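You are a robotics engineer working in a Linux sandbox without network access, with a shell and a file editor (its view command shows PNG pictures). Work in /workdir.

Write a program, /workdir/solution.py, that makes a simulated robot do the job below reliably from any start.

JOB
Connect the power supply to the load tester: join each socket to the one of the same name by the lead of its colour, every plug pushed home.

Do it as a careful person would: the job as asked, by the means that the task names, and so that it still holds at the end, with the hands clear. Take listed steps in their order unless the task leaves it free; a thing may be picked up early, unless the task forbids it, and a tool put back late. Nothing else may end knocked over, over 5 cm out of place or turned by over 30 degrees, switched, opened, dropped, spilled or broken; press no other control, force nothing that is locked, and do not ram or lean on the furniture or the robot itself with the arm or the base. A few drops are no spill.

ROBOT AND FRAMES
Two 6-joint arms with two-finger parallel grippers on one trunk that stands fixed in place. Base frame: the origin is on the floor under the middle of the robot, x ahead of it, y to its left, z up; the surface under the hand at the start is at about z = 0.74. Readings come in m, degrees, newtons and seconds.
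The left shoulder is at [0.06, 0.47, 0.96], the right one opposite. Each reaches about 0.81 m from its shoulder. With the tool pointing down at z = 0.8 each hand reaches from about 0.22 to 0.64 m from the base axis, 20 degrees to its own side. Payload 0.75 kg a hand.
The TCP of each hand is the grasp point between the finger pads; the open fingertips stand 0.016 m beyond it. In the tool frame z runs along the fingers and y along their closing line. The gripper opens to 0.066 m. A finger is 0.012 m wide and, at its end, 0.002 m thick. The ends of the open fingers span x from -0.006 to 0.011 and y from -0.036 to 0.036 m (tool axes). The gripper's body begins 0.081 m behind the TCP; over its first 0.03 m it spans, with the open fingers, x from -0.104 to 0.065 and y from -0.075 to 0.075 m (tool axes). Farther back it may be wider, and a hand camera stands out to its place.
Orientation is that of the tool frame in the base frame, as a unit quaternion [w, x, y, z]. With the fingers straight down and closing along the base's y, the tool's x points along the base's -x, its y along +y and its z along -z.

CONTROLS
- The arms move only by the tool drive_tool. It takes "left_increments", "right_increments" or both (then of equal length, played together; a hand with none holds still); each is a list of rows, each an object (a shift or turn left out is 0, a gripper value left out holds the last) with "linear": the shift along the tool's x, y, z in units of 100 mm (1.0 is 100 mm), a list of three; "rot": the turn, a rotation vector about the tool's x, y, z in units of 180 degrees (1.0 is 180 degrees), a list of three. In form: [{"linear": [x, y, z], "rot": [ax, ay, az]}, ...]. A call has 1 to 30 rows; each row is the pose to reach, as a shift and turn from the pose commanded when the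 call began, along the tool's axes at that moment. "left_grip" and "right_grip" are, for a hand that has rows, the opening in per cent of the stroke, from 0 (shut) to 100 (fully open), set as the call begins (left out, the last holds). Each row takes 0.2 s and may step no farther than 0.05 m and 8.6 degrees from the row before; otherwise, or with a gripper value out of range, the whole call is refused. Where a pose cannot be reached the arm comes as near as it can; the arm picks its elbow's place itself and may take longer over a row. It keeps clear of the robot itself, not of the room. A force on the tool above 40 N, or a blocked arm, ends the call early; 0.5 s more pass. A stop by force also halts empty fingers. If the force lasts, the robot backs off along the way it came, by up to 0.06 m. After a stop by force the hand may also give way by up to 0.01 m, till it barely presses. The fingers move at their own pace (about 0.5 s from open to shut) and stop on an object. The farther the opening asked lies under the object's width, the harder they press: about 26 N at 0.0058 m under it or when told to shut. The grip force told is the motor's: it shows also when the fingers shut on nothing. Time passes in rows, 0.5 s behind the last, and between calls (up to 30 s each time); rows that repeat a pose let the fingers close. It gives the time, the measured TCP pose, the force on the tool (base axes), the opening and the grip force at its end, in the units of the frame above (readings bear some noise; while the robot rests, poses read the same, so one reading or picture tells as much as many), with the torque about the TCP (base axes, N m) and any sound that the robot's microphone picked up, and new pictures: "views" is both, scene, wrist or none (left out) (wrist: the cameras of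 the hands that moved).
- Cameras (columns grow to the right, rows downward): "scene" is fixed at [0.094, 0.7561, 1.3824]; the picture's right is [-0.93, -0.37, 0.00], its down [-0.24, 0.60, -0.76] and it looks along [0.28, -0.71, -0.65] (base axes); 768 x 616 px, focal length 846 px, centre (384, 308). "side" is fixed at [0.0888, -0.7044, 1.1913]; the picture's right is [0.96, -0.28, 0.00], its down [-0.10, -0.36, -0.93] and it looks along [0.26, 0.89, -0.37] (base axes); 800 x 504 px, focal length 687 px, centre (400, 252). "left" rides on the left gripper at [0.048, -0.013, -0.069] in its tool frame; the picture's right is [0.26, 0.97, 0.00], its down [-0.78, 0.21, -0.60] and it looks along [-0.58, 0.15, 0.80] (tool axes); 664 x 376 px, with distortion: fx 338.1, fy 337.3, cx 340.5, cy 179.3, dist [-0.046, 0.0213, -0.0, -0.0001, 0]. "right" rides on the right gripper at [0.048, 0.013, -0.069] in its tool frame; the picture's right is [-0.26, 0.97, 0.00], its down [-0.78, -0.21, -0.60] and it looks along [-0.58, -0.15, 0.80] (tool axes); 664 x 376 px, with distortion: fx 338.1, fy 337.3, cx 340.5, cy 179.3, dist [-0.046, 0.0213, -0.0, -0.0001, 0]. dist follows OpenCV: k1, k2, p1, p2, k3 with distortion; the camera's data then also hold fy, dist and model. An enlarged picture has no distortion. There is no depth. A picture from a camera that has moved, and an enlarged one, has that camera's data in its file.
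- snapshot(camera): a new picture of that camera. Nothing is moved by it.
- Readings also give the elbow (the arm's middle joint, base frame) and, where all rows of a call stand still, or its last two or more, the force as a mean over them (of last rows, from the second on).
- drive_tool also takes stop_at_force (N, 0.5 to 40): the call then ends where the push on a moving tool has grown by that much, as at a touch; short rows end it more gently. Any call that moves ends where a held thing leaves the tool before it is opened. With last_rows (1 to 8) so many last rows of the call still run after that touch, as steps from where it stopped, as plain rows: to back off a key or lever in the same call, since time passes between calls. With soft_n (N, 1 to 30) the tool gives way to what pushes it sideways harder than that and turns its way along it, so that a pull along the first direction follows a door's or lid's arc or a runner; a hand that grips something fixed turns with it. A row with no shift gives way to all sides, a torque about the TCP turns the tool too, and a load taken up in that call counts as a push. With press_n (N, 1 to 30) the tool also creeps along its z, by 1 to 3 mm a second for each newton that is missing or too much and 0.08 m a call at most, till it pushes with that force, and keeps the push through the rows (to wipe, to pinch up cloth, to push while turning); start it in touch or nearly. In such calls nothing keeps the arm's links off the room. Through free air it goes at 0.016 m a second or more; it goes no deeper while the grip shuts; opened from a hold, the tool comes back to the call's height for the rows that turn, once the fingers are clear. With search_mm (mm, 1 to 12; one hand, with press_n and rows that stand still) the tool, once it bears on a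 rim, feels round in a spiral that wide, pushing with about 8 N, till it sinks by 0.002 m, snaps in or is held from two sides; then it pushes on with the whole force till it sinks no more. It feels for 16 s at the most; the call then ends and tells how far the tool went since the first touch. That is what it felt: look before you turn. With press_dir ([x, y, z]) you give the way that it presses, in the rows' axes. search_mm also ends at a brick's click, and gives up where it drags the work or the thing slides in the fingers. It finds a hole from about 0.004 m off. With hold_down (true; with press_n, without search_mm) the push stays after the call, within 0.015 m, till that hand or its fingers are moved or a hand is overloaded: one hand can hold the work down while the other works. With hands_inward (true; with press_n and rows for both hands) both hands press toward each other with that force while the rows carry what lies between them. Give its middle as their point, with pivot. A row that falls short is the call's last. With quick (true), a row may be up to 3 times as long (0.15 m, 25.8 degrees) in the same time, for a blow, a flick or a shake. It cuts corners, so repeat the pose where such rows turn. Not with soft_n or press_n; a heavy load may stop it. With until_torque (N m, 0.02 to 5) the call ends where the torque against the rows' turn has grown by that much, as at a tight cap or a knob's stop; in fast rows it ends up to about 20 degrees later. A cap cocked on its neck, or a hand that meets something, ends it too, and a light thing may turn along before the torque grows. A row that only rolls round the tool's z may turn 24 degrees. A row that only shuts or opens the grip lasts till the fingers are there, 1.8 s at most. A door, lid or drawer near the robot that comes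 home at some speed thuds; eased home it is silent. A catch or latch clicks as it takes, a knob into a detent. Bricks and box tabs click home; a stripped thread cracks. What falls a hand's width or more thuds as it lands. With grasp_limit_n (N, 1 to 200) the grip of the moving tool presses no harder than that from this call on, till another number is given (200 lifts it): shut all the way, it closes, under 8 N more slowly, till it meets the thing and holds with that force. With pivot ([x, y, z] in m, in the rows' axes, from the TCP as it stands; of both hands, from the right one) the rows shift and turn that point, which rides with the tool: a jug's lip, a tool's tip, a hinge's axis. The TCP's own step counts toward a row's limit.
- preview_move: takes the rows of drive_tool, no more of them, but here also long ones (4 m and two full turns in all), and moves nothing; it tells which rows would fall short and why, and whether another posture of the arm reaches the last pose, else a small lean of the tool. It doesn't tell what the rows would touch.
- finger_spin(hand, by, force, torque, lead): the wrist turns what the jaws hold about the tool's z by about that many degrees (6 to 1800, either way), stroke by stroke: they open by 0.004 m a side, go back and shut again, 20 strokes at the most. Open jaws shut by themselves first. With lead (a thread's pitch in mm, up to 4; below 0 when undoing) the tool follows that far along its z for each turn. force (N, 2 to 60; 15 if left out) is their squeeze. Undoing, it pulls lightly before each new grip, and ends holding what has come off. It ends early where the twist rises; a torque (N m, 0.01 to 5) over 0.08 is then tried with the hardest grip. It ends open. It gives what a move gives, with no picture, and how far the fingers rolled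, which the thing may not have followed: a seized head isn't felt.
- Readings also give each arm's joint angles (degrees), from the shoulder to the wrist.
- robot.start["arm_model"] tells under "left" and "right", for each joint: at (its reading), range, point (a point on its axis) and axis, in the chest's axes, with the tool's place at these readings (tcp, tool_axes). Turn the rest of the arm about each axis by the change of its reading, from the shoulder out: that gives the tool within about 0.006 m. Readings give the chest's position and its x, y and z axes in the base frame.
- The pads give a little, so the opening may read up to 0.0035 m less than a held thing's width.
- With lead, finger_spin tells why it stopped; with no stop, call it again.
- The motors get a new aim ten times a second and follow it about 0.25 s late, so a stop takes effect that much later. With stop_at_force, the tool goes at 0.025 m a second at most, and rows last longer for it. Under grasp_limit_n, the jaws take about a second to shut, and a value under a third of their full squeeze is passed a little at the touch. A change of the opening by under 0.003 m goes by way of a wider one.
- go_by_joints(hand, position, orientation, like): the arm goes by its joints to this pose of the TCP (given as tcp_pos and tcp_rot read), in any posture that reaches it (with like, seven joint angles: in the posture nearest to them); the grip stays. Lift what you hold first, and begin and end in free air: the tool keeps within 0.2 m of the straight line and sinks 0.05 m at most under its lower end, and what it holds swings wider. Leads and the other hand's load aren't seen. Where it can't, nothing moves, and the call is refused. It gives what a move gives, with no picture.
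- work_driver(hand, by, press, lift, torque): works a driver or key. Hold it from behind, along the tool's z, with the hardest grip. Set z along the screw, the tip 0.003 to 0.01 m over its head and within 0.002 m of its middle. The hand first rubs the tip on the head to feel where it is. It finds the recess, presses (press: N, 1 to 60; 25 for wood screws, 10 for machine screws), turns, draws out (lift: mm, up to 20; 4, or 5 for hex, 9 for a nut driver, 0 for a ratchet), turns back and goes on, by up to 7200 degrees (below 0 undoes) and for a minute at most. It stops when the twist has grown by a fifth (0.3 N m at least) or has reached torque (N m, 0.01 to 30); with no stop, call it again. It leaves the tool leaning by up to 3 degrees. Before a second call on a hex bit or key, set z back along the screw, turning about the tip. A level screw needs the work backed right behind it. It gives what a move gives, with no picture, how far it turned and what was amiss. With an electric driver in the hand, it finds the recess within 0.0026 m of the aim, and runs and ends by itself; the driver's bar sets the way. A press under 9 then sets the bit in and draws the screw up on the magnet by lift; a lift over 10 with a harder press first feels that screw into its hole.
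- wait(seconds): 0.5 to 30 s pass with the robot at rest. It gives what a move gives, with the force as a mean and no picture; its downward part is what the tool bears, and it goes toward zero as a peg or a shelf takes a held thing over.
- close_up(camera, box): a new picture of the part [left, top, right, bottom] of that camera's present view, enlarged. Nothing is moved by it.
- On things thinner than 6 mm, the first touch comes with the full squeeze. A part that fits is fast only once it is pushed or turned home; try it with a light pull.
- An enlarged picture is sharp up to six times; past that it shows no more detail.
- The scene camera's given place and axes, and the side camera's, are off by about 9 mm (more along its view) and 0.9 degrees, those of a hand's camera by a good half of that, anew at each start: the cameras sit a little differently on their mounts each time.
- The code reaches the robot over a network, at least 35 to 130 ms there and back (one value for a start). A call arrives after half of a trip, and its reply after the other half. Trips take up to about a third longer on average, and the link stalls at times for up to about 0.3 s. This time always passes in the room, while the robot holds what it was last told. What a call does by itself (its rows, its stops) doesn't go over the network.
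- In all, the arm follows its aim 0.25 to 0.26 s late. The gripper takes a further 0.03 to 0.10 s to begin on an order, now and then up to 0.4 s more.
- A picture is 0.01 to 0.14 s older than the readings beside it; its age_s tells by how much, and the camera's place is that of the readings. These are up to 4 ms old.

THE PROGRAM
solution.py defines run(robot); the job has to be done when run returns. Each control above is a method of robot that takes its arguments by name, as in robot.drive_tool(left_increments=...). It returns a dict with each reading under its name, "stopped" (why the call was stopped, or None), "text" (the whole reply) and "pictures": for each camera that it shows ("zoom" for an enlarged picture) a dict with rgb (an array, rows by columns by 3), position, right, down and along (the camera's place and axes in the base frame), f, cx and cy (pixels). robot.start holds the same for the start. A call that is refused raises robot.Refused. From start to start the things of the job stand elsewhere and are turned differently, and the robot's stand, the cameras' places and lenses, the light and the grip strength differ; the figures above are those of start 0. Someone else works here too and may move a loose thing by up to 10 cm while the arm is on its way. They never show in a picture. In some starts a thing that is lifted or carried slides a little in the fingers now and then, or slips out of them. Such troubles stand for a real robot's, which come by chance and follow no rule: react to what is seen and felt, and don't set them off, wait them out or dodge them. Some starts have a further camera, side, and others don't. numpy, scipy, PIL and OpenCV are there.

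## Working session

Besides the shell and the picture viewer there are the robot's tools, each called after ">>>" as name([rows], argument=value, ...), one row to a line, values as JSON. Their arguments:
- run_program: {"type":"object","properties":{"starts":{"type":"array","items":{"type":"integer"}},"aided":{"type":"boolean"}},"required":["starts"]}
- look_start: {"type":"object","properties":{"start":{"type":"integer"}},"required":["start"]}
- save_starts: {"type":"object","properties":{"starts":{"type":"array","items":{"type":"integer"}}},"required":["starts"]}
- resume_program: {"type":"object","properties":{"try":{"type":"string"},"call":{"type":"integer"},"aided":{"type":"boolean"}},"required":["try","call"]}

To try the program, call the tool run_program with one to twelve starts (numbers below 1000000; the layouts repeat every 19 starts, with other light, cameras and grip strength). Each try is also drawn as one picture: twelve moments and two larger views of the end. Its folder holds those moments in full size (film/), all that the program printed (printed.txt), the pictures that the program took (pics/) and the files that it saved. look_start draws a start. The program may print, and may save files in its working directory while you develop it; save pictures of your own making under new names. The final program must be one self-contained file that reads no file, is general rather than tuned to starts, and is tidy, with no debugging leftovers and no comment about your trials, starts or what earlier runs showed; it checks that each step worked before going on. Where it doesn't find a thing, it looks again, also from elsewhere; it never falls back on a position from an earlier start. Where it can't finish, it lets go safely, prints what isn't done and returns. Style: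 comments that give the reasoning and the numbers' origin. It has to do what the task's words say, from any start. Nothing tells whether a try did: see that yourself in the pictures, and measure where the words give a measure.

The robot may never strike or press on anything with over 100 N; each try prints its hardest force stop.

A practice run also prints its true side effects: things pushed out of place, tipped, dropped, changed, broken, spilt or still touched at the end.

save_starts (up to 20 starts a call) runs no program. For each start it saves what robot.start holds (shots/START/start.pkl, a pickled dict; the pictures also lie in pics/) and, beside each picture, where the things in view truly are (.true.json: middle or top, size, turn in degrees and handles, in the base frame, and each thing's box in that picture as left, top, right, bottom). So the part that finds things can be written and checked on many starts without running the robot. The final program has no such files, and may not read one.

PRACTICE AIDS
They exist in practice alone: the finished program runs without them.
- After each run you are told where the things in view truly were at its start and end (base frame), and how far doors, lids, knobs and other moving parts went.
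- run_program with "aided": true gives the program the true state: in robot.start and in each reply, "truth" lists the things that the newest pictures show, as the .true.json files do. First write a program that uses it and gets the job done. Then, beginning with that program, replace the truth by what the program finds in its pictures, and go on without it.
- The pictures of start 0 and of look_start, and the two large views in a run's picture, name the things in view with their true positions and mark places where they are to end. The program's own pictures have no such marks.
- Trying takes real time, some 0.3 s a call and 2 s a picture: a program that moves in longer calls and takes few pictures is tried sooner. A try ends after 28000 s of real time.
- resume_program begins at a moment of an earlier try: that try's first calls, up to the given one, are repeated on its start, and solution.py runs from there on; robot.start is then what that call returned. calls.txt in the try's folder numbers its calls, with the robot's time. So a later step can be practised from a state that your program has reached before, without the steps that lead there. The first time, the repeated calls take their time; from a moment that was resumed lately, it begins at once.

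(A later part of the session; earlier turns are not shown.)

View /workdir/v/m.jpg

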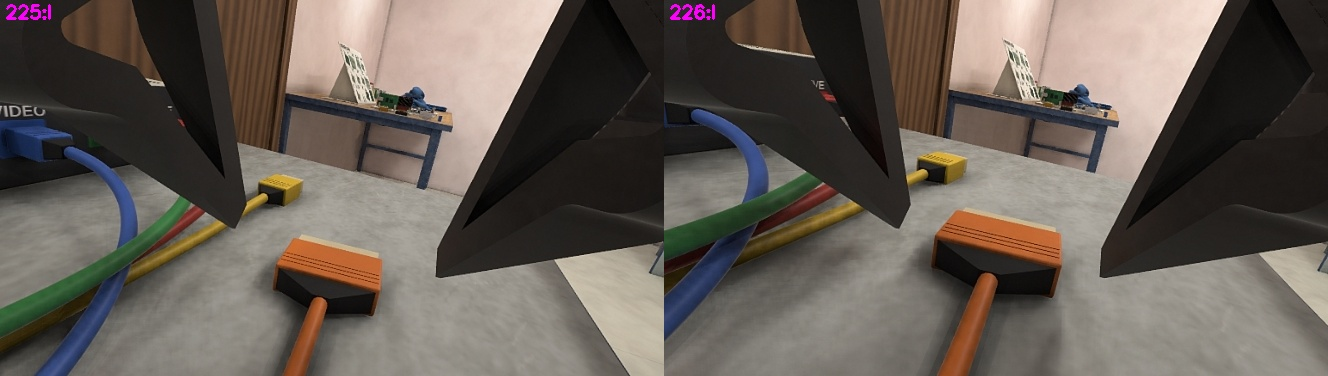

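```bash
cd /workdir; wc -l dev/p*.py dev/rec.py; cat dev/build.sh; cat dev/p1.py dev/p2.py
```

```text
   148 dev/p1.py
   363 dev/p2.py
    69 dev/p3.py
   366 dev/p4.py
   131 dev/p5.py
   276 dev/p6.py
   342 dev/p7.py
   190 dev/p8.py
     8 dev/pic.py
   111 dev/rec.py
  2004 total
#!/bin/bash
# build.sh [experiment]: the parts, an experiment's run() if given, and the recorder
cd /workdir; cat dev/p[0-9]*.py ${1:+dev/$1.py} dev/rec.py > solution.py; python3 -m py_compile solution.py && wc -l solution.py
import collections
import contextlib
import copy
import functools
import heapq
import itertools

import cv2
import numpy as np
from scipy import ndimage
from scipy.optimize import least_squares
from scipy.spatial import cKDTree
from scipy.spatial.transform import Rotation
from scipy.special import ellipe, ellipk

MM = 0.001
DEG = np.pi / 180
HANDS = ('left', 'right')
UP = np.array([0.0, 0.0, 1.0])


# ---------------------------------------------------------------- poses
# A pose is a 4 x 4 matrix. A step is six numbers, a shift and a rotation
# vector, in the pose's own axes.

def pose(position=(0, 0, 0), rotation=np.eye(3)):
    T = np.eye(4)
    T[:3, :3], T[:3, 3] = rotation, position
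    return T


def turn(vector):
    return cv2.Rodrigues(np.asarray(vector, float))[0]


def turned(yaw=0.0, pitch=0.0, roll=0.0):
    return turn((0, 0, yaw)) @ turn((0, pitch, 0)) @ turn((roll, 0, 0))


def inverse(T):
    return pose(-T[:3, :3].T @ T[:3, 3], T[:3, :3].T)


def stepped(T, step):
    return T @ pose(step[:3], turn(step[3:]))


def step_to(A, B):
    D = inverse(A) @ B
    return np.r_[D[:3, 3], Rotation.from_matrix(D[:3, :3]).as_rotvec()]


def between(A, B, share):
    return stepped(A, share * step_to(A, B))


def shifted(T, shift):
    return pose(shift) @ T


def place(T, points):
    return np.asarray(points) @ T[:3, :3].T + T[:3, 3]


def heading(T):
    return np.arctan2(T[1, 0], T[0, 0])


def wrap(angle):
    return (angle + np.pi) % (2 * np.pi) - np.pi


def norm(v):
    return np.linalg.norm(v, axis=-1)


def unit(v):
    return v / np.maximum(norm(v), 1e-12)[..., None]


def carried(T):
    """The matrix that turns a step of T's parent frame into the same step in T's axes."""
    R = T[:3, :3].T
    return np.block([[R, -R @ np.cross(np.eye(3), T[:3, 3])], [np.zeros((3, 3)), R]])


def tool_axes(lean):
    """Fingers closing along y and pointing down, leaning their tips towards +x."""
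    return turned(pitch=-lean) @ np.diag([-1.0, 1.0, -1.0])


class Chain:
    """One arm's kinematics, from the model that the robot gives at the start."""

    def __init__(self, model, chest):
        real = [k for k, axis in enumerate(model['axis']) if np.any(axis)]
        self.real = real
        self.limits = np.array(model['range'])[real] * DEG
        self.axes = unit(np.array(model['axis'], float)[real])
        self.points = np.array(model['point'])[real] + chest
        axes = Rotation.from_matrix(np.array(model['tool_axes']).T).as_matrix()
        self.tool = pose(np.array(model['tcp']) + chest, axes)
        # Turn every joint back to its zero, where the arm stands upright.
        back = -np.array(model['at'])[real] * DEG
        self.tool, (self.axes, self.points) = self.forward(back), self.hinges(back)
        self.shoulder, elbow, wrist = self.points[[1, 2, 4]]
        self.upper, self.fore = norm(elbow - self.shoulder), norm(wrist - elbow)
        self.crank = np.arctan2(*(elbow - self.shoulder)[[0, 2]])
        self.wrist = place(inverse(self.tool), wrist)

    def links(self, q):
        frames, T = [], np.eye(4)
        for axis, point, angle in zip(self.axes, self.points, q):
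            R = turn(axis * angle)
            T = T @ pose(point - R @ point, R)
            frames.append(T)
        return np.array(frames)

    def hinges(self, q):
        """Each joint's axis and a point on it."""
        frames = self.links(q)
        axes, points = (np.einsum('kij,kj->ki', frames[:, :3, :3], v) for v in (self.axes, self.points))
        return axes, points + frames[:, :3, 3]

    def forward(self, q):
        return self.links(q)[-1] @ self.tool

    def margin(self, q):
        """How far these angles keep every joint from its end and the wrist from going straight.
        The robot itself stays about 4 degrees short of a joint's end."""
        low, high = self.limits.T
        return min(min((q - low).min(), (high - q).min()) - 4 * DEG, q[4] - 6 * DEG)

    def joints(self, T):
        """The elbow-up joint angles for a tool pose, or None if it is too far."""
        w = place(T, self.wrist) - self.shoulder
        out, far = np.hypot(w[0], w[1]), norm(w)
        cosine = (self.upper ** 2 + far ** 2 - self.fore ** 2) / (2 * self.upper * far)
        if abs(cosine) > 1:
            return None
        upper = np.arctan2(out, w[2]) - np.arccos(cosine)
        fore = np.arctan2(out - self.upper * np.sin(upper), w[2] - self.upper * np.cos(upper))
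        swing = np.arctan2(w[1], w[0])
        M = turned(swing, fore).T @ T[:3, :3] @ self.tool[:3, :3].T
        spin = np.sign(self.axes[:, 2])
        return np.array([swing * spin[0], upper - self.crank, fore - upper + self.crank,
                         np.arctan2(M[1, 2], M[0, 2]) * spin[3], np.arccos(np.clip(M[2, 2], -1, 1)),
                         np.arctan2(M[2, 1], -M[2, 0]) * spin[5]])


# ---------------------------------------------------------------- the things
# Sizes in mm, measured in close-up pictures of the parts.

COLOURS = ('orange', 'blue', 'red', 'yellow', 'green')
DARK = len(COLOURS)  # the fingers' "colour"
# Hue and how far it may stray, in degrees. Overexposed yellow drifts to 60.
HUES = {'red': (1, 11), 'orange': (24, 9), 'yellow': (49, 14), 'green': (132, 20), 'blue': (220, 16)}
# A box's frame: on the table under the middle of its panel, x into the box.
BOXES = {'supply': (140, 150, 86), 'tester': (110, 260, 58)}  # depth, width, height
SOCKETS = {
    'supply': {'orange': (46.7, 26.0), 'blue': (-6.0, 26.0), 'red': (-52.6, 26.0),
               'yellow': (14.3, 62.2), 'green': (-30.3, 62.2)},
    'tester': {'orange': (98.8, 27.0), 'yellow': (42.2, 27.0), 'blue': (-6.4, 27.0),
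               'green': (-52.9, 27.0), 'red': (-103.5, 27.0)}}
WIDTH = {'orange': 42.4, 'blue': 17.2, 'red': 25.6, 'yellow': 21.4, 'green': 13.0}
NOSE_HEIGHT = {c: 6.0 if c == 'red' else 9.6 for c in COLOURS}
FRAME_HEIGHT = {c: 16.7 if c == 'red' else 20.4 for c in COLOURS}
FRAME_RIM = 6.6
# The same in metres.
TABLE = 0.74
CABLE, RADIUS = 0.4, 3 * MM  # the cable's length between the boots, and its radius
TAIL = 21 * MM               # from a plug's middle to the end of its boot
NOSE = 22.6 * MM             # from a plug's middle to the end of its nose
HOME = 12.9 * MM             # from a plug's middle to the panel, when it is home
LYING = TABLE + 6.5 * MM     # the height of a lying plug's middle
P = dict(front=12.9, back=-12.9, r=1.2, bw=1.6, bh=5.0, tail=-21.0, tw=3.6, nose=22.6, nw=2.1, grow=-0.05, hh=6.45)
F = dict(x0=-1.5, x1=8.2, y0=0.05, t=2.6, zt=16.0, a=0.358, b=0.207, c=0.098, d=0.416)


def socket_at(box, colour):
    return np.array([0.0, *SOCKETS[box][colour]]) * MM


class Solid:
    """A convex body between two rectangles that stand across one axis. Each rectangle
    is given as its place on that axis and its ranges on the other two, in mm."""

    def __init__(self, axis, first, second):
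        corners = [np.insert([u, v], axis, at) for at, us, vs in (first, second) for u in us for v in vs]
        self.corners = np.array(corners, float) * MM
        # Corners are numbered in binary; a face is the four that agree in one bit.
        faces = [self.corners[[k for k in range(8) if (k >> bit & 1) == side]] for bit in range(3) for side in (0, 1)]
        normals = unit(np.array([np.cross(f[3] - f[0], f[2] - f[1]) for f in faces]))
        middles = np.mean(faces, 1)
        self.normals = normals * np.sign(((middles - self.corners.mean(0)) * normals).sum(1))[:, None]
        self.offsets = (self.normals * middles).sum(1)

    def outline(self, eye, pitch, trim, bevel=0.0):
        """Points on the silhouette as seen from `eye`: rows of place, direction, the way
        out and the edge's number. Corners are left out by `trim`."""
        facing, rows = self.normals @ eye > self.offsets, [np.zeros((0, 10))]
        for k, bit in itertools.product(range(8), range(3)):
            sides = [2 * b + (k >> b & 1) for b in range(3) if b != bit]
            if k >> bit & 1 or facing[sides[0]] == facing[sides[1]]:
                continue
            a, b = self.corners[[k, k | 1 << bit]]
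            along, length = unit(b - a), norm(b - a) - 2 * trim * MM
            count = max(2, int(round(length / MM / pitch)))
            points = (a + b) / 2 + np.outer((np.arange(count) + 0.5) / count - 0.5, along) * length
            ridge = self.normals[sides].sum(0)
            out = unit(np.cross(along, a - eye))
            out *= np.sign(out @ ridge)
            rows.append(np.c_[points + bevel * MM * (out - ridge), np.tile([*along, *out, 3 * k + bit], (count, 1))])
        return np.concatenate(rows)

    def entry(self, eye, points, grown=0.0):
        """Where the ray from `eye` through each point enters, as a share of the way to
        the point; infinite where it misses."""
        speed = (points - eye) @ self.normals.T
        share = (self.offsets + grown * MM - self.normals @ eye) / np.where(np.abs(speed) < 1e-12, 1e-12, speed)
        enter = np.where(speed < 0, share, 0).max(-1)
        return np.where(enter <= np.where(speed >= 0, share, np.inf).min(-1), enter, np.inf)


class Edges:
    """Points on a thing's edges, each with the edge's direction, the way out of the
    coloured patch, the edge's number and the patch's colour."""

    def __init__(self, rows):
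        self.rows = rows
        self.points, self.along, self.out = rows[:, :3], rows[:, 3:6], rows[:, 6:9]
        self.segment, self.colour = rows[:, 9].astype(int), rows[:, 10].astype(int)

    def only(self, chosen):
        return Edges(self.rows[chosen])


def tinted(rows, colour, first=0):
    return np.c_[rows[:, :9], rows[:, 9] + first, np.full(len(rows), colour)]


class Panel:
    """A box's panel. Its edges are those of the sockets' coloured frames."""
    depth = 2.5

    def __init__(self, box):
        rows = []
        for k, colour in enumerate(COLOURS):
            y, z = SOCKETS[box][colour]
            w, h = (WIDTH[colour] + FRAME_RIM) / 2, FRAME_HEIGHT[colour] / 2
            frame = Solid(0, *((x, (y - w, y + w), (z - h, z + h)) for x in (0, 1)))
            rows.append(tinted(frame.outline(socket_at(box, colour) - (1e3, 0, 0), 1.5, 2), k, 24 * k))
        self.frames = Edges(np.concatenate(rows))
        depth, width, height = BOXES[box]
        self.case = Solid(0, *((x, (-width / 2, width / 2), (0, height)) for x in (0, depth)))

    def edges(self, eye):
        return self.frames


@functools.lru_cache(None)
class Plug:
    """A plug's shape, about its middle, with x along its nose: a cream nose, a coloured
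    body with rounded edges, and a black boot that tapers to the cable."""
    depth = 1.5

    def __init__(self, colour):
        def section(x, half_width, half_height):
            return x, (-half_width, half_width), (-half_height, half_height)

        self.colour, half, nose = COLOURS.index(colour), WIDTH[colour] / 2, NOSE_HEIGHT[colour] / 2
        self.body = Solid(0, section(P['back'], half + P['grow'], P['hh']), section(P['front'], half + P['grow'], P['hh']))
        self.nose = Solid(0, section(P['front'], half - P['nw'], nose), section(P['nose'], half - P['nw'], nose))
        self.boot = Solid(0, section(P['tail'], P['tw'], P['tw']), section(P['back'], half - P['bw'], P['bh']))
        self.stub = Solid(0, section(P['tail'] - 10, 2.5, 2.5), section(P['tail'], 2.5, 2.5))
        self.parts = (self.body, self.stub, self.boot, self.nose)

    def edges(self, eye):
        """Where the body's colour ends: its own silhouette, and the other parts' before it."""
        rows = self.body.outline(eye, 1.0, 1.5, P['r'])
        free = [part.entry(eye, rows[:, :3], 0.5) > 1 for part in (self.nose, self.boot)]
        found = [tinted(rows[free[0] & free[1]], self.colour)]
        for k, part in enumerate((self.nose, self.boot)):
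            rows = part.outline(eye, 1.0, 1.0) * np.r_[np.ones(6), -np.ones(3), 1]
            behind = self.body.entry(eye, rows[:, :3] - 0.8 * MM * rows[:, 6:9])
            found.append(tinted(rows[(behind > 0.98) & (behind < np.inf)], self.colour, 24 * (k + 1)))
        return Edges(np.concatenate(found))


class Fingers:
    """The two fingers at some opening, in the tool frame."""
    depth = 1.5

    def __init__(self, opening, length=30):
        def section(up, side):
            inner = opening / MM / 2 + F['y0']
            return (F['zt'] - up, (F['x0'] - F['a'] * up, F['x1'] + F['b'] * up),
                    (side * (inner + F['c'] * up), side * (inner + F['t'] + F['d'] * up)))

        self.top = (F['zt'] - length) * MM
        self.solids = [Solid(2, section(0, side), section(length, side)) for side in (-1, 1)]

    def edges(self, eye):
        rows = np.concatenate([tinted(solid.outline(eye, 1.0, 0.5), DARK, 24 * k)
                               for k, solid in enumerate(self.solids)])
        return Edges(rows[rows[:, 2] > self.top + 1e-5])


@functools.lru_cache(None)
def hand_points(opening):
    """Points on the outside of the fingers, the rail and both camera mounts, in the tool frame."""
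    fingers = Fingers(opening, 65).solids
    points = [(1 - k) * solid.corners[:4] + k * solid.corners[4:] for solid in fingers for k in np.linspace(0, 1, 7)]
    rail = itertools.product((-22, 22), np.linspace(-75, 75, 16), [-72])
    front = itertools.product(np.linspace(-104, -30, 5), (-22, 22), [-81])
    rear = itertools.product((40, 65), (-25, 25), (-57, -81))
    return np.concatenate(points + [np.array([*rail, *front, *rear]) * MM])


# ---------------------------------------------------------------- pictures

def colour_scores(rgb):
    """For each pixel and each of COLOURS, 0 to 1: how surely it has that colour. The last
    score is darkness, as a logarithm, so that its steps don't depend on the exposure."""
    hsv = cv2.cvtColor(np.float32(rgb) / 255, cv2.COLOR_RGB2HSV)
    vivid = np.clip((hsv[..., 1] - 0.24) / 0.16, 0, 1) * np.clip((hsv[..., 1] * hsv[..., 2] - 0.04) / 0.04, 0, 1)
    scores = []
    for colour in COLOURS:
        hue, spread = HUES[colour]
        off = np.abs((hsv[..., 0] - hue + 180) % 360 - 180)
        scores.append(vivid * np.clip((spread - off) / 4 + 0.5, 0, 1))
    return np.stack(scores + [-np.log(np.clip(hsv[..., 2], 0.2, 0.6))], -1)


def sample(image, uv):
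    uv = np.float32(uv)
    return cv2.remap(image, uv[..., 0], uv[..., 1], cv2.INTER_LINEAR, borderMode=cv2.BORDER_REPLICATE)


class View:
    """A picture with its camera's lens. `screens` lists what is known to block the sight:
    (solid, the camera's pose in that solid's frame, margin in mm)."""

    def __init__(self, picture):
        self.rgb = np.float32(picture['rgb'])
        self.size = np.array(self.rgb.shape[1::-1])
        self.f = np.array([picture['f'], picture.get('fy', picture['f'])])
        # The centre is given from the picture's corner; pixels are counted by their middles.
        self.centre = np.array([picture['cx'], picture['cy']]) - 0.5
        self.k1, self.k2 = picture.get('dist', (0, 0))[:2]
        axes = np.array([picture['right'], picture['down'], picture['along']]).T
        self.read = pose(picture['position'], Rotation.from_matrix(axes).as_matrix())
        self.screens = []
        self.arm = self.q = self.opening = None  # whose camera took it, at what joint angles and opening

    def fingers(self, margin):
        """The hand's own fingers, as screens."""
        return [(solid, self.arm.mount, margin) for solid in Fingers(self.opening, 75).solids]

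    def project(self, X):
        xy = X[..., :2] / np.maximum(X[..., 2:], 1e-3)
        r2 = np.minimum((xy ** 2).sum(-1, keepdims=True), 3.0)
        return xy * (1 + self.k1 * r2 + self.k2 * r2 ** 2) * self.f + self.centre

    def rays(self, uv):
        bent = (np.asarray(uv, float) - self.centre) / self.f
        xy = bent
        for _ in range(4):
            r2 = (xy ** 2).sum(-1, keepdims=True)
            xy = bent / (1 + self.k1 * r2 + self.k2 * r2 ** 2)
        return unit(np.concatenate([xy, np.ones_like(xy[..., :1])], -1))

    def shows(self, X):
        """Which points, in the camera's axes, are in the picture and not hidden."""
        uv = self.project(X)
        seen = ((uv >= 3) & (uv <= self.size - 4)).all(-1) & (X[..., 2] > 0.01)
        for solid, camera, margin in self.screens:
            seen &= solid.entry(camera[:3, 3], place(camera, X), margin) >= 1
        return seen


def find_edges(view, uv, normal, colour, reach, depth):
    """Look along each normal, up to `reach` pixels, for the place where its colour ends.
    The colour is to fill `depth` pixels before it. Gives the offsets and their worth."""
    side = int(np.clip(depth, 2, 5))
    steps = np.arange(-reach - side, reach + side + 1)
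    scores = colour_scores(sample(view.rgb, uv[:, None] + steps[:, None] * normal[:, None]))
    total = np.cumsum(scores[np.arange(len(uv)), :, colour], 1)
    total = np.pad(total, ((0, 0), (1, 0)))
    fall = (2 * total[:, side:-side] - total[:, :-2 * side] - total[:, 2 * side:]) / side
    places = np.arange(fall.shape[1]) - reach - 0.5
    best = np.argmax(fall - 0.3 * (places / (reach + 1)) ** 2, 1)
    offset, worth = places[best], fall[np.arange(len(uv)), best]
    # Finer: where the pixels are half way between the colours on the two sides.
    half = min(side + 0.5, 3.0)
    steps = np.linspace(-half, half, 13)
    for _ in range(2):
        line = sample(view.rgb, uv[:, None] + (offset[:, None] + steps)[..., None] * normal[:, None])
        line = line - 0.7 * line.mean(-1, keepdims=True)
        inner, outer = line[:, :2].mean(1), line[:, -2:].mean(1)
        change = inner - outer
        share = np.einsum('nkc,nc->nk', line - outer[:, None], change) / ((change ** 2).sum(1)[:, None] + 1)
        share = np.clip(share, -0.2, 1.2)
        offset = offset + np.clip((share.mean(1) - 0.5) * 2 * half * 13 / 12, -1.5, 1.5)
    return offset, np.clip((worth - 0.25) / 0.3, 0, 1) * np.clip(norm(change) / 12, 0, 1)


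class Fit:
    """A thing's pose in a camera's axes, what the picture alone tells of it (the
    curvature and slope of its misfit for a step), and how many edge points were found."""

    def __init__(self, T, information, pull, found, expected):
        self.T, self.information, self.pull = T, information, pull
        self.found, self.expected, self.share = found, expected, found / max(expected, 1)


def fit_edges(view, thing, T, prior, spread, reaches=(4, 2, 1, 0.5)):
    """Move the pose T till the thing's edges lie on the picture's. `prior` is the pose
    believed beforehand and `spread` the covariance of a step from it. The search narrows
    through `reaches`, in mm."""
    stiffness = np.linalg.inv(spread)
    for reach in reaches:
        edges = thing.edges(inverse(T)[:3, 3])
        edges = edges.only(view.shows(place(T, edges.points)))
        points = edges.points
        if len(points) < 6:
            return Fit(T, np.zeros((6, 6)), np.zeros(6), 0, len(points))
        scale = view.f[0] * MM / place(T, points.mean(0))[2]
        pixels = int(np.clip(round(reach * scale), 2, 150))
        uv, along, out = (view.project(place(T, points + 1e-4 * way)) for way in (0, edges.along, edges.out))
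        normal = unit(along - uv)[:, ::-1] * (1, -1)
        normal *= np.where((normal * (out - uv)).sum(1) < 0, -1, 1)[:, None]
        offset, worth = find_edges(view, uv, normal, edges.colour, pixels, thing.depth * scale)
        target = uv + offset[:, None] * normal
        # The points of one edge share its error, so together they count as two or three.
        crowd = np.maximum(np.bincount(edges.segment)[edges.segment] / 2.5, 1)
        noise = np.hypot(0.2, 0.04 * scale)

        def misses(pose_):
            return ((view.project(place(pose_, points)) - target) * normal).sum(1)

        for narrowing in (0.7, 0.45, 0.3, 0.2):
            miss = misses(T)
            J = np.stack([(misses(stepped(T, d)) - miss) / 1e-5 for d in np.eye(6) * 1e-5], 1)
            band = max(pixels * narrowing, 2 * noise)
            weight = worth / (1 + (miss / band) ** 2) ** 2 / crowd / max(noise, band / 3) ** 2
            information = J.T @ (weight[:, None] * J)
            pull = J.T @ (weight * miss)
            step = -np.linalg.solve(information + stiffness, pull + stiffness @ step_to(prior, T))
            T = stepped(T, step)
    hit = (worth > 0.3) & (np.abs(misses(T)) < max(0.9, 0.25 * scale))
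    fit = Fit(T, information, pull + information @ step, int(hit.sum()), len(points))
    fit.edges, fit.hit, fit.target, fit.normal, fit.worth, fit.miss = edges, hit, target, normal, worth, misses(T) / scale  # dev
    return fit


def spread_of(shift, angle):
    return np.diag(np.r_[np.ones(3) * shift * MM, np.ones(3) * angle * DEG] ** 2)


def frame_blobs(view):
    """Hollow patches of colour, as (colour, ray to the middle, angular width)."""
    blobs, scores = [], colour_scores(view.rgb)
    for k, colour in enumerate(COLOURS):
        mask = np.uint8(scores[..., k] > 0.4)
        for contour in cv2.findContours(mask, cv2.RETR_EXTERNAL, cv2.CHAIN_APPROX_SIMPLE)[0]:
            hull = cv2.convexHull(contour)
            moments = cv2.moments(hull)
            if moments['m00'] < 40:
                continue
            middle = np.array([moments['m10'], moments['m01']]) / moments['m00']
            core = middle + 0.25 * (hull[:, 0] - middle)
            if sample(np.float32(mask), core[None]).mean() < 0.35:
                blobs.append((colour, view.rays(middle), max(cv2.minAreaRect(hull)[1]) / view.f[0]))
    return blobs


def find_panel(view, camera, box, table):
    """Find a box by its pattern of frames, knowing only that it stands on the table and
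    faces the robot. Gives its Fit, or None."""
    blobs, best, R = frame_blobs(view), None, camera[:3, :3].T
    tried = set()
    for pair in itertools.combinations(blobs, 2):
        if pair[0][0] == pair[1][0]:
            continue
        across = [np.eye(3) - np.outer(ray, ray) for _, ray, _ in pair]
        shift = -np.linalg.solve(sum(across) + 1e-9 * np.eye(3),
                                 sum(A @ R @ socket_at(box, b[0]) for A, b in zip(across, pair)))
        T = pose(shift, R)
        if shift[2] < 0.03 or abs((camera @ T)[2, 3] - table) > 0.06:
            continue
        matched = {}
        for k, (colour, ray, width) in enumerate(blobs):
            X = place(T, socket_at(box, colour))
            size = width * norm(X) / MM / (WIDTH[colour] + FRAME_RIM)
            if norm(X - ray * (X @ ray)) < 0.011 and 0.5 < size < 1.9:
                matched[colour] = k
        key = tuple(sorted(matched.values()))
        if len(matched) < 3 or key in tried:
            continue
        tried.add(key)

        def misses(step):
            X = place(stepped(T, step), [socket_at(box, blobs[k][0]) for k in key])
            return np.r_[(unit(X) - [blobs[k][1] for k in key]).ravel() / 0.004, step[3:] / (4 * DEG)]

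        near = stepped(T, least_squares(misses, np.zeros(6), loss='soft_l1', x_scale=0.01).x)
        fit = fit_edges(view, Panel(box), near, T, spread_of(40, 5))
        if fit.found > 70 and (best is None or fit.found > best.found):
            best = fit
    return best
```

```bash
cd /workdir; cat dev/p3.py dev/p4.py
```

```text
def plug_patches(view, camera, colour, level):
    """Patches of a lead's colour that are thicker than its cable, each as the point where
    the ray through its middle meets that level. The cable's radius is 3 mm and the thinnest
    plug's half width 6.5 mm; the threshold lies between them."""
    mask = np.uint8(colour_scores(view.rgb)[..., COLOURS.index(colour)] > 0.45)
    mask = cv2.morphologyEx(mask, cv2.MORPH_CLOSE, np.ones((3, 3), np.uint8))
    radius = cv2.distanceTransform(mask, cv2.DIST_L2, 5) - 0.5
    rows, columns = np.nonzero(radius > 2)
    rays = view.rays(np.c_[columns, rows])
    far = (level - camera[2, 3]) / np.minimum(rays @ camera[2, :3], -1e-3)
    thick = (radius[rows, columns] * far * rays[:, 2] ** 1.5 / view.f[0] > 4.4 * MM) & (far < 1.0)
    core = np.zeros_like(mask)
    core[rows[thick], columns[thick]] = 1
    labels = cv2.connectedComponents(core)[1][rows, columns]
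    return [place(camera, (rays * far[:, None])[labels == k].mean(0)) for k in np.unique(labels[thick])]


class Patch:
    """The pixels about a place in a picture, to compare a plug's looks with."""

    def __init__(self, view, middle, colour):
        across = unit(np.cross(middle, (0, 1, 0)))
        grid = np.stack(np.meshgrid(*[np.arange(-33, 34, 1.75) * MM] * 2), -1).reshape(-1, 2)
        points = middle + grid @ [across, np.cross(unit(middle), across)]
        self.points = points[view.shows(points)]
        rgb = sample(view.rgb, view.project(np.r_[self.points, [middle]])[None])
        self.tint = colour_scores(rgb)[0, :-1, colour]
        self.light = rgb[0, :-1].max(-1)

    def likeness(self, plug, T):
        """0 to 1: body and cable coloured, nothing of that colour round them, the boot
        darker than the nose. Also the share of the body that has its colour."""
        back = inverse(T)
        points = place(back, self.points)
        entries = np.array([part.entry(back[:3, 3], points) for part in plug.parts])
        label = np.where(entries.min(0) < np.inf, entries.argmin(0), 4)

        def mean(values, part, unseen):
            return (values[label == part].sum() + unseen) / ((label == part).sum() + 1)

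        body = mean(self.tint, 0, 0)
        stray = self.tint[label >= 2].sum() / ((label == 0).sum() + 20)
        usual = mean(self.light, 0, 100)
        contrast = np.clip((mean(self.light, 3, 0.7 * usual) - mean(self.light, 2, 0.7 * usual)) / usual, -0.5, 0.5)
        return 0.5 * (body - stray) + 0.2 * mean(self.tint, 1, 0.5) + 0.6 * contrast, body


def find_plugs(view, camera, colour, table, wanted):
    """The plugs of that colour that lie on the table at places which `wanted` accepts.
    Gives their Fits, each with a `likeness`."""
    plug, fits, back = Plug(colour), [], inverse(camera)
    for point in plug_patches(view, camera, colour, table + 7.5 * MM):
        if not wanted(point) or not view.shows(place(back, point)):
            continue
        patch = Patch(view, place(back, point), plug.colour)
        guesses = [back @ pose(point - MM * UP, turned(yaw)) for yaw in np.arange(0, 360, 15) * DEG]
        guess = max(guesses, key=lambda T: patch.likeness(plug, T)[0])
        # Flat on the table, or propped up by a cable: the latter has to show in the picture.
        flat, propped = (np.diag([8 * MM, 8 * MM, lift * MM, tilt * DEG, tilt * DEG, 25 * DEG]) ** 2
                         for lift, tilt in ((1.0, 1.5), (4.0, 12.0)))
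        fit = fit_edges(view, plug, guess, guess, flat, (5, 3, 1.5, 0.7))
        other = fit_edges(view, plug, fit.T, guess, propped, (3, 2, 1.2, 0.7))
        if other.share > fit.share + 0.15:
            fit = other
        fit.likeness, fit.covered = patch.likeness(plug, fit.T)
        fits.append(fit)
    return fits


# ---------------------------------------------------------------- the arms

STROKE = 66 * MM
TIP = np.array([3.3, 0, 16]) * MM  # the middle between the fingertips, in the tool frame
# N m per radian, measured by leaning each joint on a seated plug. The waist is so soft
# that a push commanded straight ahead would mostly go sideways.
STIFFNESS = np.array([75, 450, 400, 55, 115, 10])
OVER = 0.105  # a height that clears the supply, the tallest thing here, by 2 cm


def read_pose(reply, hand):
    w, *xyz = reply[hand + '_tcp_rot']
    return pose(reply[hand + '_tcp_pos'], Rotation.from_quat([*xyz, w]).as_matrix())


class Arm:
    """Where one hand truly is, and what to command to bring it somewhere.

    The joints read some degrees off and the camera sits some millimetres off; `errors` and
    `mount` hold what the pictures have told of that. A joint also rests short of its command:
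    by `sag`, and by `slack` against the way it last went. Both are learnt from each move."""

    def __init__(self, hand, start):
        self.hand = hand
        self.chain = Chain(start['arm_model'][hand], np.array(start['chest position']))
        self.errors = np.zeros(12)  # six joint offsets, and a step at the flange
        self.told = inverse(read_pose(start, hand)) @ View(start['pictures'][hand]).read
        self.mount, self.pictures = self.told, 1
        # First guesses, from a staircase of small commands; the shoulder carries the most.
        self.sag = np.array([0, 1.0, 0.4, 0, 0, 0]) * DEG
        self.slack = np.array([0.2, 0.75, 0.45, 0.2, 0.2, 0.15]) * DEG
        self.doubt = np.tile(np.diag([0.3 * DEG, 0.15 * DEG]) ** 2, (6, 1, 1))
        self.way = np.zeros(6)
        self.hold = None  # the Hold that it has on a lead
        self.note(start)
        self.lose_command()

    def note(self, reply):
        self.read = read_pose(reply, self.hand)
        q = self.chain.joints(self.read)
        self.q = np.array(reply[self.hand + '_joint angles'])[self.chain.real] * DEG if q is None else q
        self.opening = reply[self.hand + '_width']
        self.force = np.array(reply.get(self.hand + '_mean force', reply[self.hand + '_force']))

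    def lose_command(self):
        """The robot has changed the command by itself: take it to be where the arm rests."""
        self.command, self.known = self.chain.forward(self.q - self.sag), False
        self.doubt[:, 0, 0] += self.slack ** 2

    def tool_at(self, q):
        return stepped(self.chain.forward(q + self.errors[:6]), self.errors[6:])

    @property
    def tool(self):
        return self.tool_at(self.q)

    def joints_for(self, T):
        q = self.chain.joints(T @ inverse(stepped(np.eye(4), self.errors[6:])))
        return None if q is None else q - self.errors[:6]

    def margin(self, T):
        q = self.joints_for(T)
        return -1.0 if q is None else self.chain.margin(q)

    def nearest(self, T):
        """The pose itself or, if it lies too far out, the first in reach on the way to the shoulder."""
        inward = unit((self.chain.shoulder - T[:3, 3]) * (1, 1, 0))
        poses = (shifted(T, far * inward) for far in np.arange(0, 0.08, 2 * MM))
        return next((near for near in poses if self.margin(near) > -0.5 * DEG), T)

    def raised(self, T):
        """The pose high enough for the hand to pass over the boxes and the leads."""
        lowest = place(T, hand_points(STROKE))[:, 2].min()
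        return self.nearest(shifted(T, max(TABLE + OVER - lowest, 0) * UP))

    def commands(self, poses, pushes=None):
        """The commands that lead the tool through these poses, each just beyond the slack,
        and that make the fingertips push with these forces."""
        last, commands = self.q, []
        for T, push in zip(poses, np.zeros((len(poses), 3)) if pushes is None else pushes):
            q = self.joints_for(T)
            if q is None:
                raise Setback(f'the {self.hand} arm cannot reach')
            self.way = np.clip(self.way + (q - last) / (0.03 * DEG), -1, 1)
            axes, points = self.chain.hinges(q)
            strain = np.cross(axes, place(T, TIP) - points) @ push / STIFFNESS
            commands.append(self.chain.forward(q - self.sag + self.way * self.slack + strain))
            last = q
        return commands

    def learn(self, before):
        """A Kalman step for each joint's sag and slack. Rest places scatter by about 0.15
        degrees, more after a long move, and the sag changes with the posture."""
        asked = self.chain.joints(self.command)
        if asked is None:
            return
        surprise = self.q - asked - self.sag + self.way * self.slack
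        for j, moved in enumerate(np.abs(self.q - before)):
            doubt = self.doubt[j] + np.diag([0.04 * DEG + 0.01 * moved, 0.02 * DEG]) ** 2
            h = np.array([1, -self.way[j]])
            gain = doubt @ h / (h @ doubt @ h + ((0.1 if j < 3 else 0.3) * DEG + 0.01 * moved) ** 2)
            self.sag[j] += gain[0] * surprise[j]
            self.slack[j] = np.clip(self.slack[j] + gain[1] * surprise[j], 0, 2 * DEG)
            self.doubt[j] = doubt - np.outer(gain, h @ doubt)

    def view(self, picture):
        """A picture of this hand's camera, with the joint angles at which it was taken."""
        view = View(picture)
        self.pictures += 1
        self.told = between(self.told, inverse(self.read) @ view.read, 1 / self.pictures)
        q = self.chain.joints(view.read @ inverse(self.told))
        view.arm, view.q, view.opening = self, self.q if q is None else q, self.opening
        view.screens = view.fingers(1.0)
        return view

    def camera(self, view):
        return self.tool_at(view.q) @ self.mount

    def levers(self, q, T):
        """How the pose T, as seen from the hand, steps with each of the arm's errors."""
        axes, points = self.chain.hinges(q + self.errors[:6])
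        joints = carried(T) @ np.c_[np.cross(points, axes), axes].T
        return -np.c_[joints, carried(inverse(self.tool_at(q)) @ T)]


class Setback(Exception):
    """A step didn't work out; the job goes on from a fresh look."""


def subdivided(starts, routes, pace, turning):
    """Each arm's route in equally many rows of at most `pace` mm and `turning` degrees."""
    routes = {arm: np.reshape(route, (-1, 4, 4)) for arm, route in routes.items()}
    rows = {arm: [starts[arm]] for arm in routes}
    for leg in range(max(map(len, routes.values()))):
        ends = {arm: (rows[arm][-1], route[min(leg, len(route) - 1)]) for arm, route in routes.items()}
        steps = [step_to(*pair) for pair in ends.values()]
        count = 1 + int(max(max(norm(s[:3]) / MM / pace, norm(s[3:]) / DEG / turning) for s in steps))
        for arm, pair in ends.items():
            rows[arm] += [between(*pair, k / count) for k in range(1, count + 1)]
    return {arm: poses[1:] for arm, poses in rows.items()}


class Rig:
    """Moves the arms through true poses."""

    def __init__(self, robot):
        self.robot = robot
        self.arms = [Arm(hand, robot.start) for hand in HANDS]
        self.reply, self.snapped = robot.start, False

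    def note(self, reply):
        self.reply = reply
        self.snapped |= 'snap' in str(reply.get('heard'))
        for arm in self.arms:
            arm.note(reply)

    def sync(self, arm):
        """Rows count from the commanded pose, which a move by the joints sets outright."""
        if arm.known:
            return
        x, y, z, w = Rotation.from_matrix(arm.command[:3, :3]).as_quat()
        try:
            self.note(self.robot.go_by_joints(hand=arm.hand, position=arm.command[:3, 3].tolist(), orientation=[w, x, y, z]))
            arm.known = not self.reply['stopped']
        except self.robot.Refused:
            pass

    def send(self, commands, openings=None, look=()):
        """Send commanded poses, 30 rows a call, within the limits of 50 mm and 8.6 degrees a row."""
        commands = subdivided({arm: arm.command for arm in commands}, commands, 48, 8.3)
        total = len(next(iter(commands.values())))
        for first in range(0, total, 30):
            order = {'views': 'wrist' if len(look) == len(commands) and first + 30 >= total else 'none'}
            for arm, poses in commands.items():
                steps = [step_to(arm.command, T) for T in poses[first:first + 30]]
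                order[arm.hand + '_increments'] = [
                    {'linear': (s[:3] * 10).tolist(), 'rot': (s[3:] / np.pi).tolist()} for s in steps]
                if openings and arm in openings:
                    order[arm.hand + '_grip'] = float(np.clip(100 * openings[arm] / STROKE, 0, 100))
            try:
                self.note(self.robot.drive_tool(**order))
            except self.robot.Refused as refusal:
                raise Setback(f'a move was refused: {refusal}')
            short = [key for key, value in self.reply.items() if isinstance(value, str) and value.startswith('row ')]
            if self.reply['stopped'] or short:
                for arm in self.arms:
                    arm.lose_command()
                raise Setback(self.reply['stopped'] or short[0])
            for arm, poses in commands.items():
                arm.command = poses[first:first + 30][-1]

    def drive(self, routes, pace=30, pause=0, openings=None, look=(), touching=False):
        """Take the arms to a pose each, or through lists of poses, together, `pace` mm a row, and `pause` rows
        more. Gives new Views from the arms in `look`. `touching` says that something may hold
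        an arm back, so that nothing is to be learnt from where it rests."""
        before = {arm: arm.q for arm in routes}
        rows = subdivided({arm: arm.tool for arm in routes}, routes, pace, min(7, pace / 2))
        self.send({arm: arm.commands([arm.nearest(T) for T in poses + poses[-1:] * pause]) for arm, poses in rows.items()},
                  openings, look)
        if not touching:
            for arm in routes:
                arm.learn(before[arm])
        return self.views(look)

    def travel(self, goals, openings=None, look=()):
        """Take empty hands up, across and down. Across they go evenly in their joints, which
        keeps them in reach and turns each wrist the way round that is open to it."""
        ups = {arm: arm.raised(arm.tool) for arm in goals}
        low = {arm: T for arm, T in ups.items() if T[2, 3] > arm.tool[2, 3] + 0.01}
        if low:
            self.drive(low, pace=25)
        for arm in goals:
            self.sync(arm)
        ends = {arm: (arm.q, arm.joints_for(arm.raised(T))) for arm, T in goals.items()}
        if any(q is None for _, q in ends.values()):
            raise Setback('a place is out of reach')
        count = 1 + int(max(np.abs(last - first).max() for first, last in ends.values()) / (4.5 * DEG))
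        routes = {arm: [arm.raised(arm.tool_at(q)) for q in np.linspace(*ends[arm], count + 1)[1:]] + [T]
                  for arm, T in goals.items()}
        return self.drive(routes, 36, 1, openings, look)

    def views(self, arms):
        pictures = self.reply.get('pictures') or {}
        return {arm: arm.view(pictures.get(arm.hand) or self.robot.snapshot(camera=arm.hand)['pictures'][arm.hand])
                for arm in arms}

    def rest(self, arms, rows=1, openings=None, look=()):
        """Hold the commands, to work the fingers or to take pictures of a still scene."""
        self.send({arm: [arm.command] * rows for arm in arms}, openings, look)
        return self.views(look)

    def settle(self, goals, tolerance):
        """Correct, twice at most, till the fingertips are within `tolerance` mm of their goals."""
        for _ in range(2):
            off = {arm: T for arm, T in goals.items() if norm(place(arm.tool, TIP) - place(T, TIP)) > tolerance * MM}
            if off:
                self.drive(off, pace=6, pause=1)


# ---------------------------------------------------------------- the bench

# Play in the gears scatters each joint by about this much between pictures.
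PLAY = np.array([0.04, 0.04, 0.04, 0.1, 0.1, 0.1]) * DEG


class Bench:
    """The boxes' poses and the arms' errors, adjusted together to all sightings of the panels."""

    def __init__(self, arms):
        self.arms, self.panels = arms, {box: Panel(box) for box in BOXES}
        self.boxes, self.sightings = {}, []
        self.plugged = set()  # (colour, end) of each plug that is home

    def fit_fingers(self, arm, views):
        """The camera's true place on the hand, from the outlines of the open fingers."""
        prior, spread = inverse(arm.told), spread_of(6, 0.4)
        for view in views:
            view.screens = []
        fits = [fit_edges(view, Fingers(view.opening), prior, prior, spread, (12, 8, 5, 3, 1.5, 0.7)) for view in views]
        best = max(fits, key=lambda fit: fit.found).T
        fits = [fit_edges(view, Fingers(view.opening), best, prior, spread, (1.5, 0.7)) for view in views]
        fits = [fit for fit in fits if fit.share > 0.4]
        stiffness = np.linalg.inv(spread)
        pull = stiffness @ step_to(prior, best) + sum(f.pull + f.information @ step_to(f.T, best) for f in fits)
        arm.mount = inverse(stepped(best, -np.linalg.solve(stiffness + sum(f.information for f in fits), pull)))
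        for view in views:
            view.screens = view.fingers(1.0)
        print('mount', arm.hand, len(fits), step_to(arm.told, arm.mount) / U, file=LOG)  # dev
        return len(fits)

    def search(self, view):
        """Sight the panels by their patterns alone, as long as the arm's errors are unknown."""
        camera = view.arm.camera(view)
        for box in BOXES:
            fit = find_panel(view, camera, box, TABLE)
            if fit and fit.share > 0.45:
                self.boxes.setdefault(box, pose(place(camera, fit.T[:3, 3]) * (1, 1, 0) + TABLE * UP))
                self.sightings.append((view.arm, view.q, box, fit))

    def sight(self, view, box, reaches=(3, 1.5, 0.7)):
        """Fit a panel where it is expected. Gives its pose as the arm's model has to take it
        at this posture, and the Fit."""
        camera = view.arm.camera(view)
        levers = view.arm.levers(view.q, self.boxes[box])[:, :6]
        spread = levers @ np.diag((2 * PLAY) ** 2) @ levers.T + spread_of(0.5, 0.05)
        expected = inverse(camera) @ self.boxes[box]
        fit = fit_edges(view, self.panels[box], expected, expected, spread, reaches)
        if fit.found < 12 or fit.share < 0.35:
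            return self.boxes[box], fit
        self.sightings.append((view.arm, view.q, box, fit))
        return camera @ fit.T, fit

    def adjust(self):
        """Gauss-Newton over twelve errors an arm and a box's x, y, z and yaw."""
        # The wrist joints read degrees off, the big ones tenths; the boxes stand on the table.
        arm_spread = np.r_[np.array([0.3, 0.5, 0.5, 3, 3, 3]) * DEG, np.array([1.5, 1, 2.5]) * MM, np.full(3, 0.4 * DEG)]
        stiffness = 1 / np.r_[np.tile(arm_spread, 2), np.tile([1, 1, 0.7 * MM, 3 * DEG], 2)] ** 2
        for round_ in range(6):
            off = np.zeros(32)
            off[:24] = np.concatenate([arm.errors for arm in self.arms])
            for box, T in self.boxes.items():
                off[24 + 4 * list(BOXES).index(box):][:4] = 0, 0, T[2, 3] - TABLE, heading(T)
            curvature, slope = np.diag(stiffness), stiffness * off
            self.misfits = []  # dev
            for arm, q, box, fit in self.sightings:
                levers = arm.levers(q, self.boxes[box])
                J = np.zeros((6, 32))
                J[:, 12 * self.arms.index(arm):][:, :12] = levers
                J[[0, 1, 2, 5], 24 + 4 * list(BOXES).index(box) + np.arange(4)] = 1
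                play = levers[:, :6] @ np.diag(PLAY ** 2) @ levers[:, :6].T + spread_of(0.15, 0.05)
                soften = np.linalg.inv(np.eye(6) + fit.information @ play)
                step = step_to(fit.T, inverse(arm.tool_at(q) @ arm.mount) @ self.boxes[box])
                information, pull = soften @ fit.information, soften @ (fit.pull + fit.information @ step)
                misfit = step @ information @ step
                weight = 1 / (1 + misfit / (25 if round_ > 2 else 2500))
                self.misfits.append(misfit)  # dev
                curvature, slope = curvature + weight * J.T @ information @ J, slope + weight * J.T @ pull
            change = -np.linalg.solve(curvature, slope)
            for k, arm in enumerate(self.arms):
                arm.errors = arm.errors + change[12 * k:][:12]
            for box, T in self.boxes.items():
                x, y, z, yaw = change[24 + 4 * list(BOXES).index(box):][:4]
                self.boxes[box] = stepped(T, np.array([x, y, z, 0, 0, yaw]))

    @property
    def wall(self):
        """How far ahead the panels stand."""
        return min(T[0, 3] for T in self.boxes.values())

    @property
    def middle(self):
        return np.mean([T[1, 3] for T in self.boxes.values()])

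    def aside(self, arm):
        """Where an idle hand waits: high up, beyond the outer side of its own box."""
        box, side = (('supply', 1), ('tester', -1))[self.arms.index(arm)]
        y = self.boxes[box][1, 3] + side * (BOXES[box][1] / 2 * MM + 0.1)
        return pose((self.wall - 0.19, y, TABLE + 0.2), tool_axes(0))

    def open_ends(self, colour):
        return [end for end in (0, 1) if (colour, end) not in self.plugged]

    def home(self, colour, end, gap=None):
        """A plug's pose in its socket, or with its nose `gap` before it."""
        box = list(BOXES)[end]
        return self.boxes[box] @ pose(socket_at(box, colour) - (HOME if gap is None else NOSE + gap, 0, 0))

    def cases(self, camera):
        """The boxes, as screens of a View."""
        return [(self.panels[box].case, inverse(T) @ camera, 0.0) for box, T in self.boxes.items()]

    def seated(self, camera, margin, plugs=None):
        """The plugs that are home, as screens of a View."""
        return [(part, inverse(self.home(*plug)) @ camera, margin)
                for plug in (self.plugged if plugs is None else plugs) for part in Plug(plug[0]).parts]

    def room(self, points):
        """How near these points come to either box."""
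        nearest = np.inf
        for box, T in self.boxes.items():
            half = np.array(BOXES[box]) * MM / 2
            out = np.abs(place(inverse(T), points) - half * (1, 0, 1)) - half
            nearest = min(nearest, norm(np.maximum(out, 0)).min())
        return nearest
```

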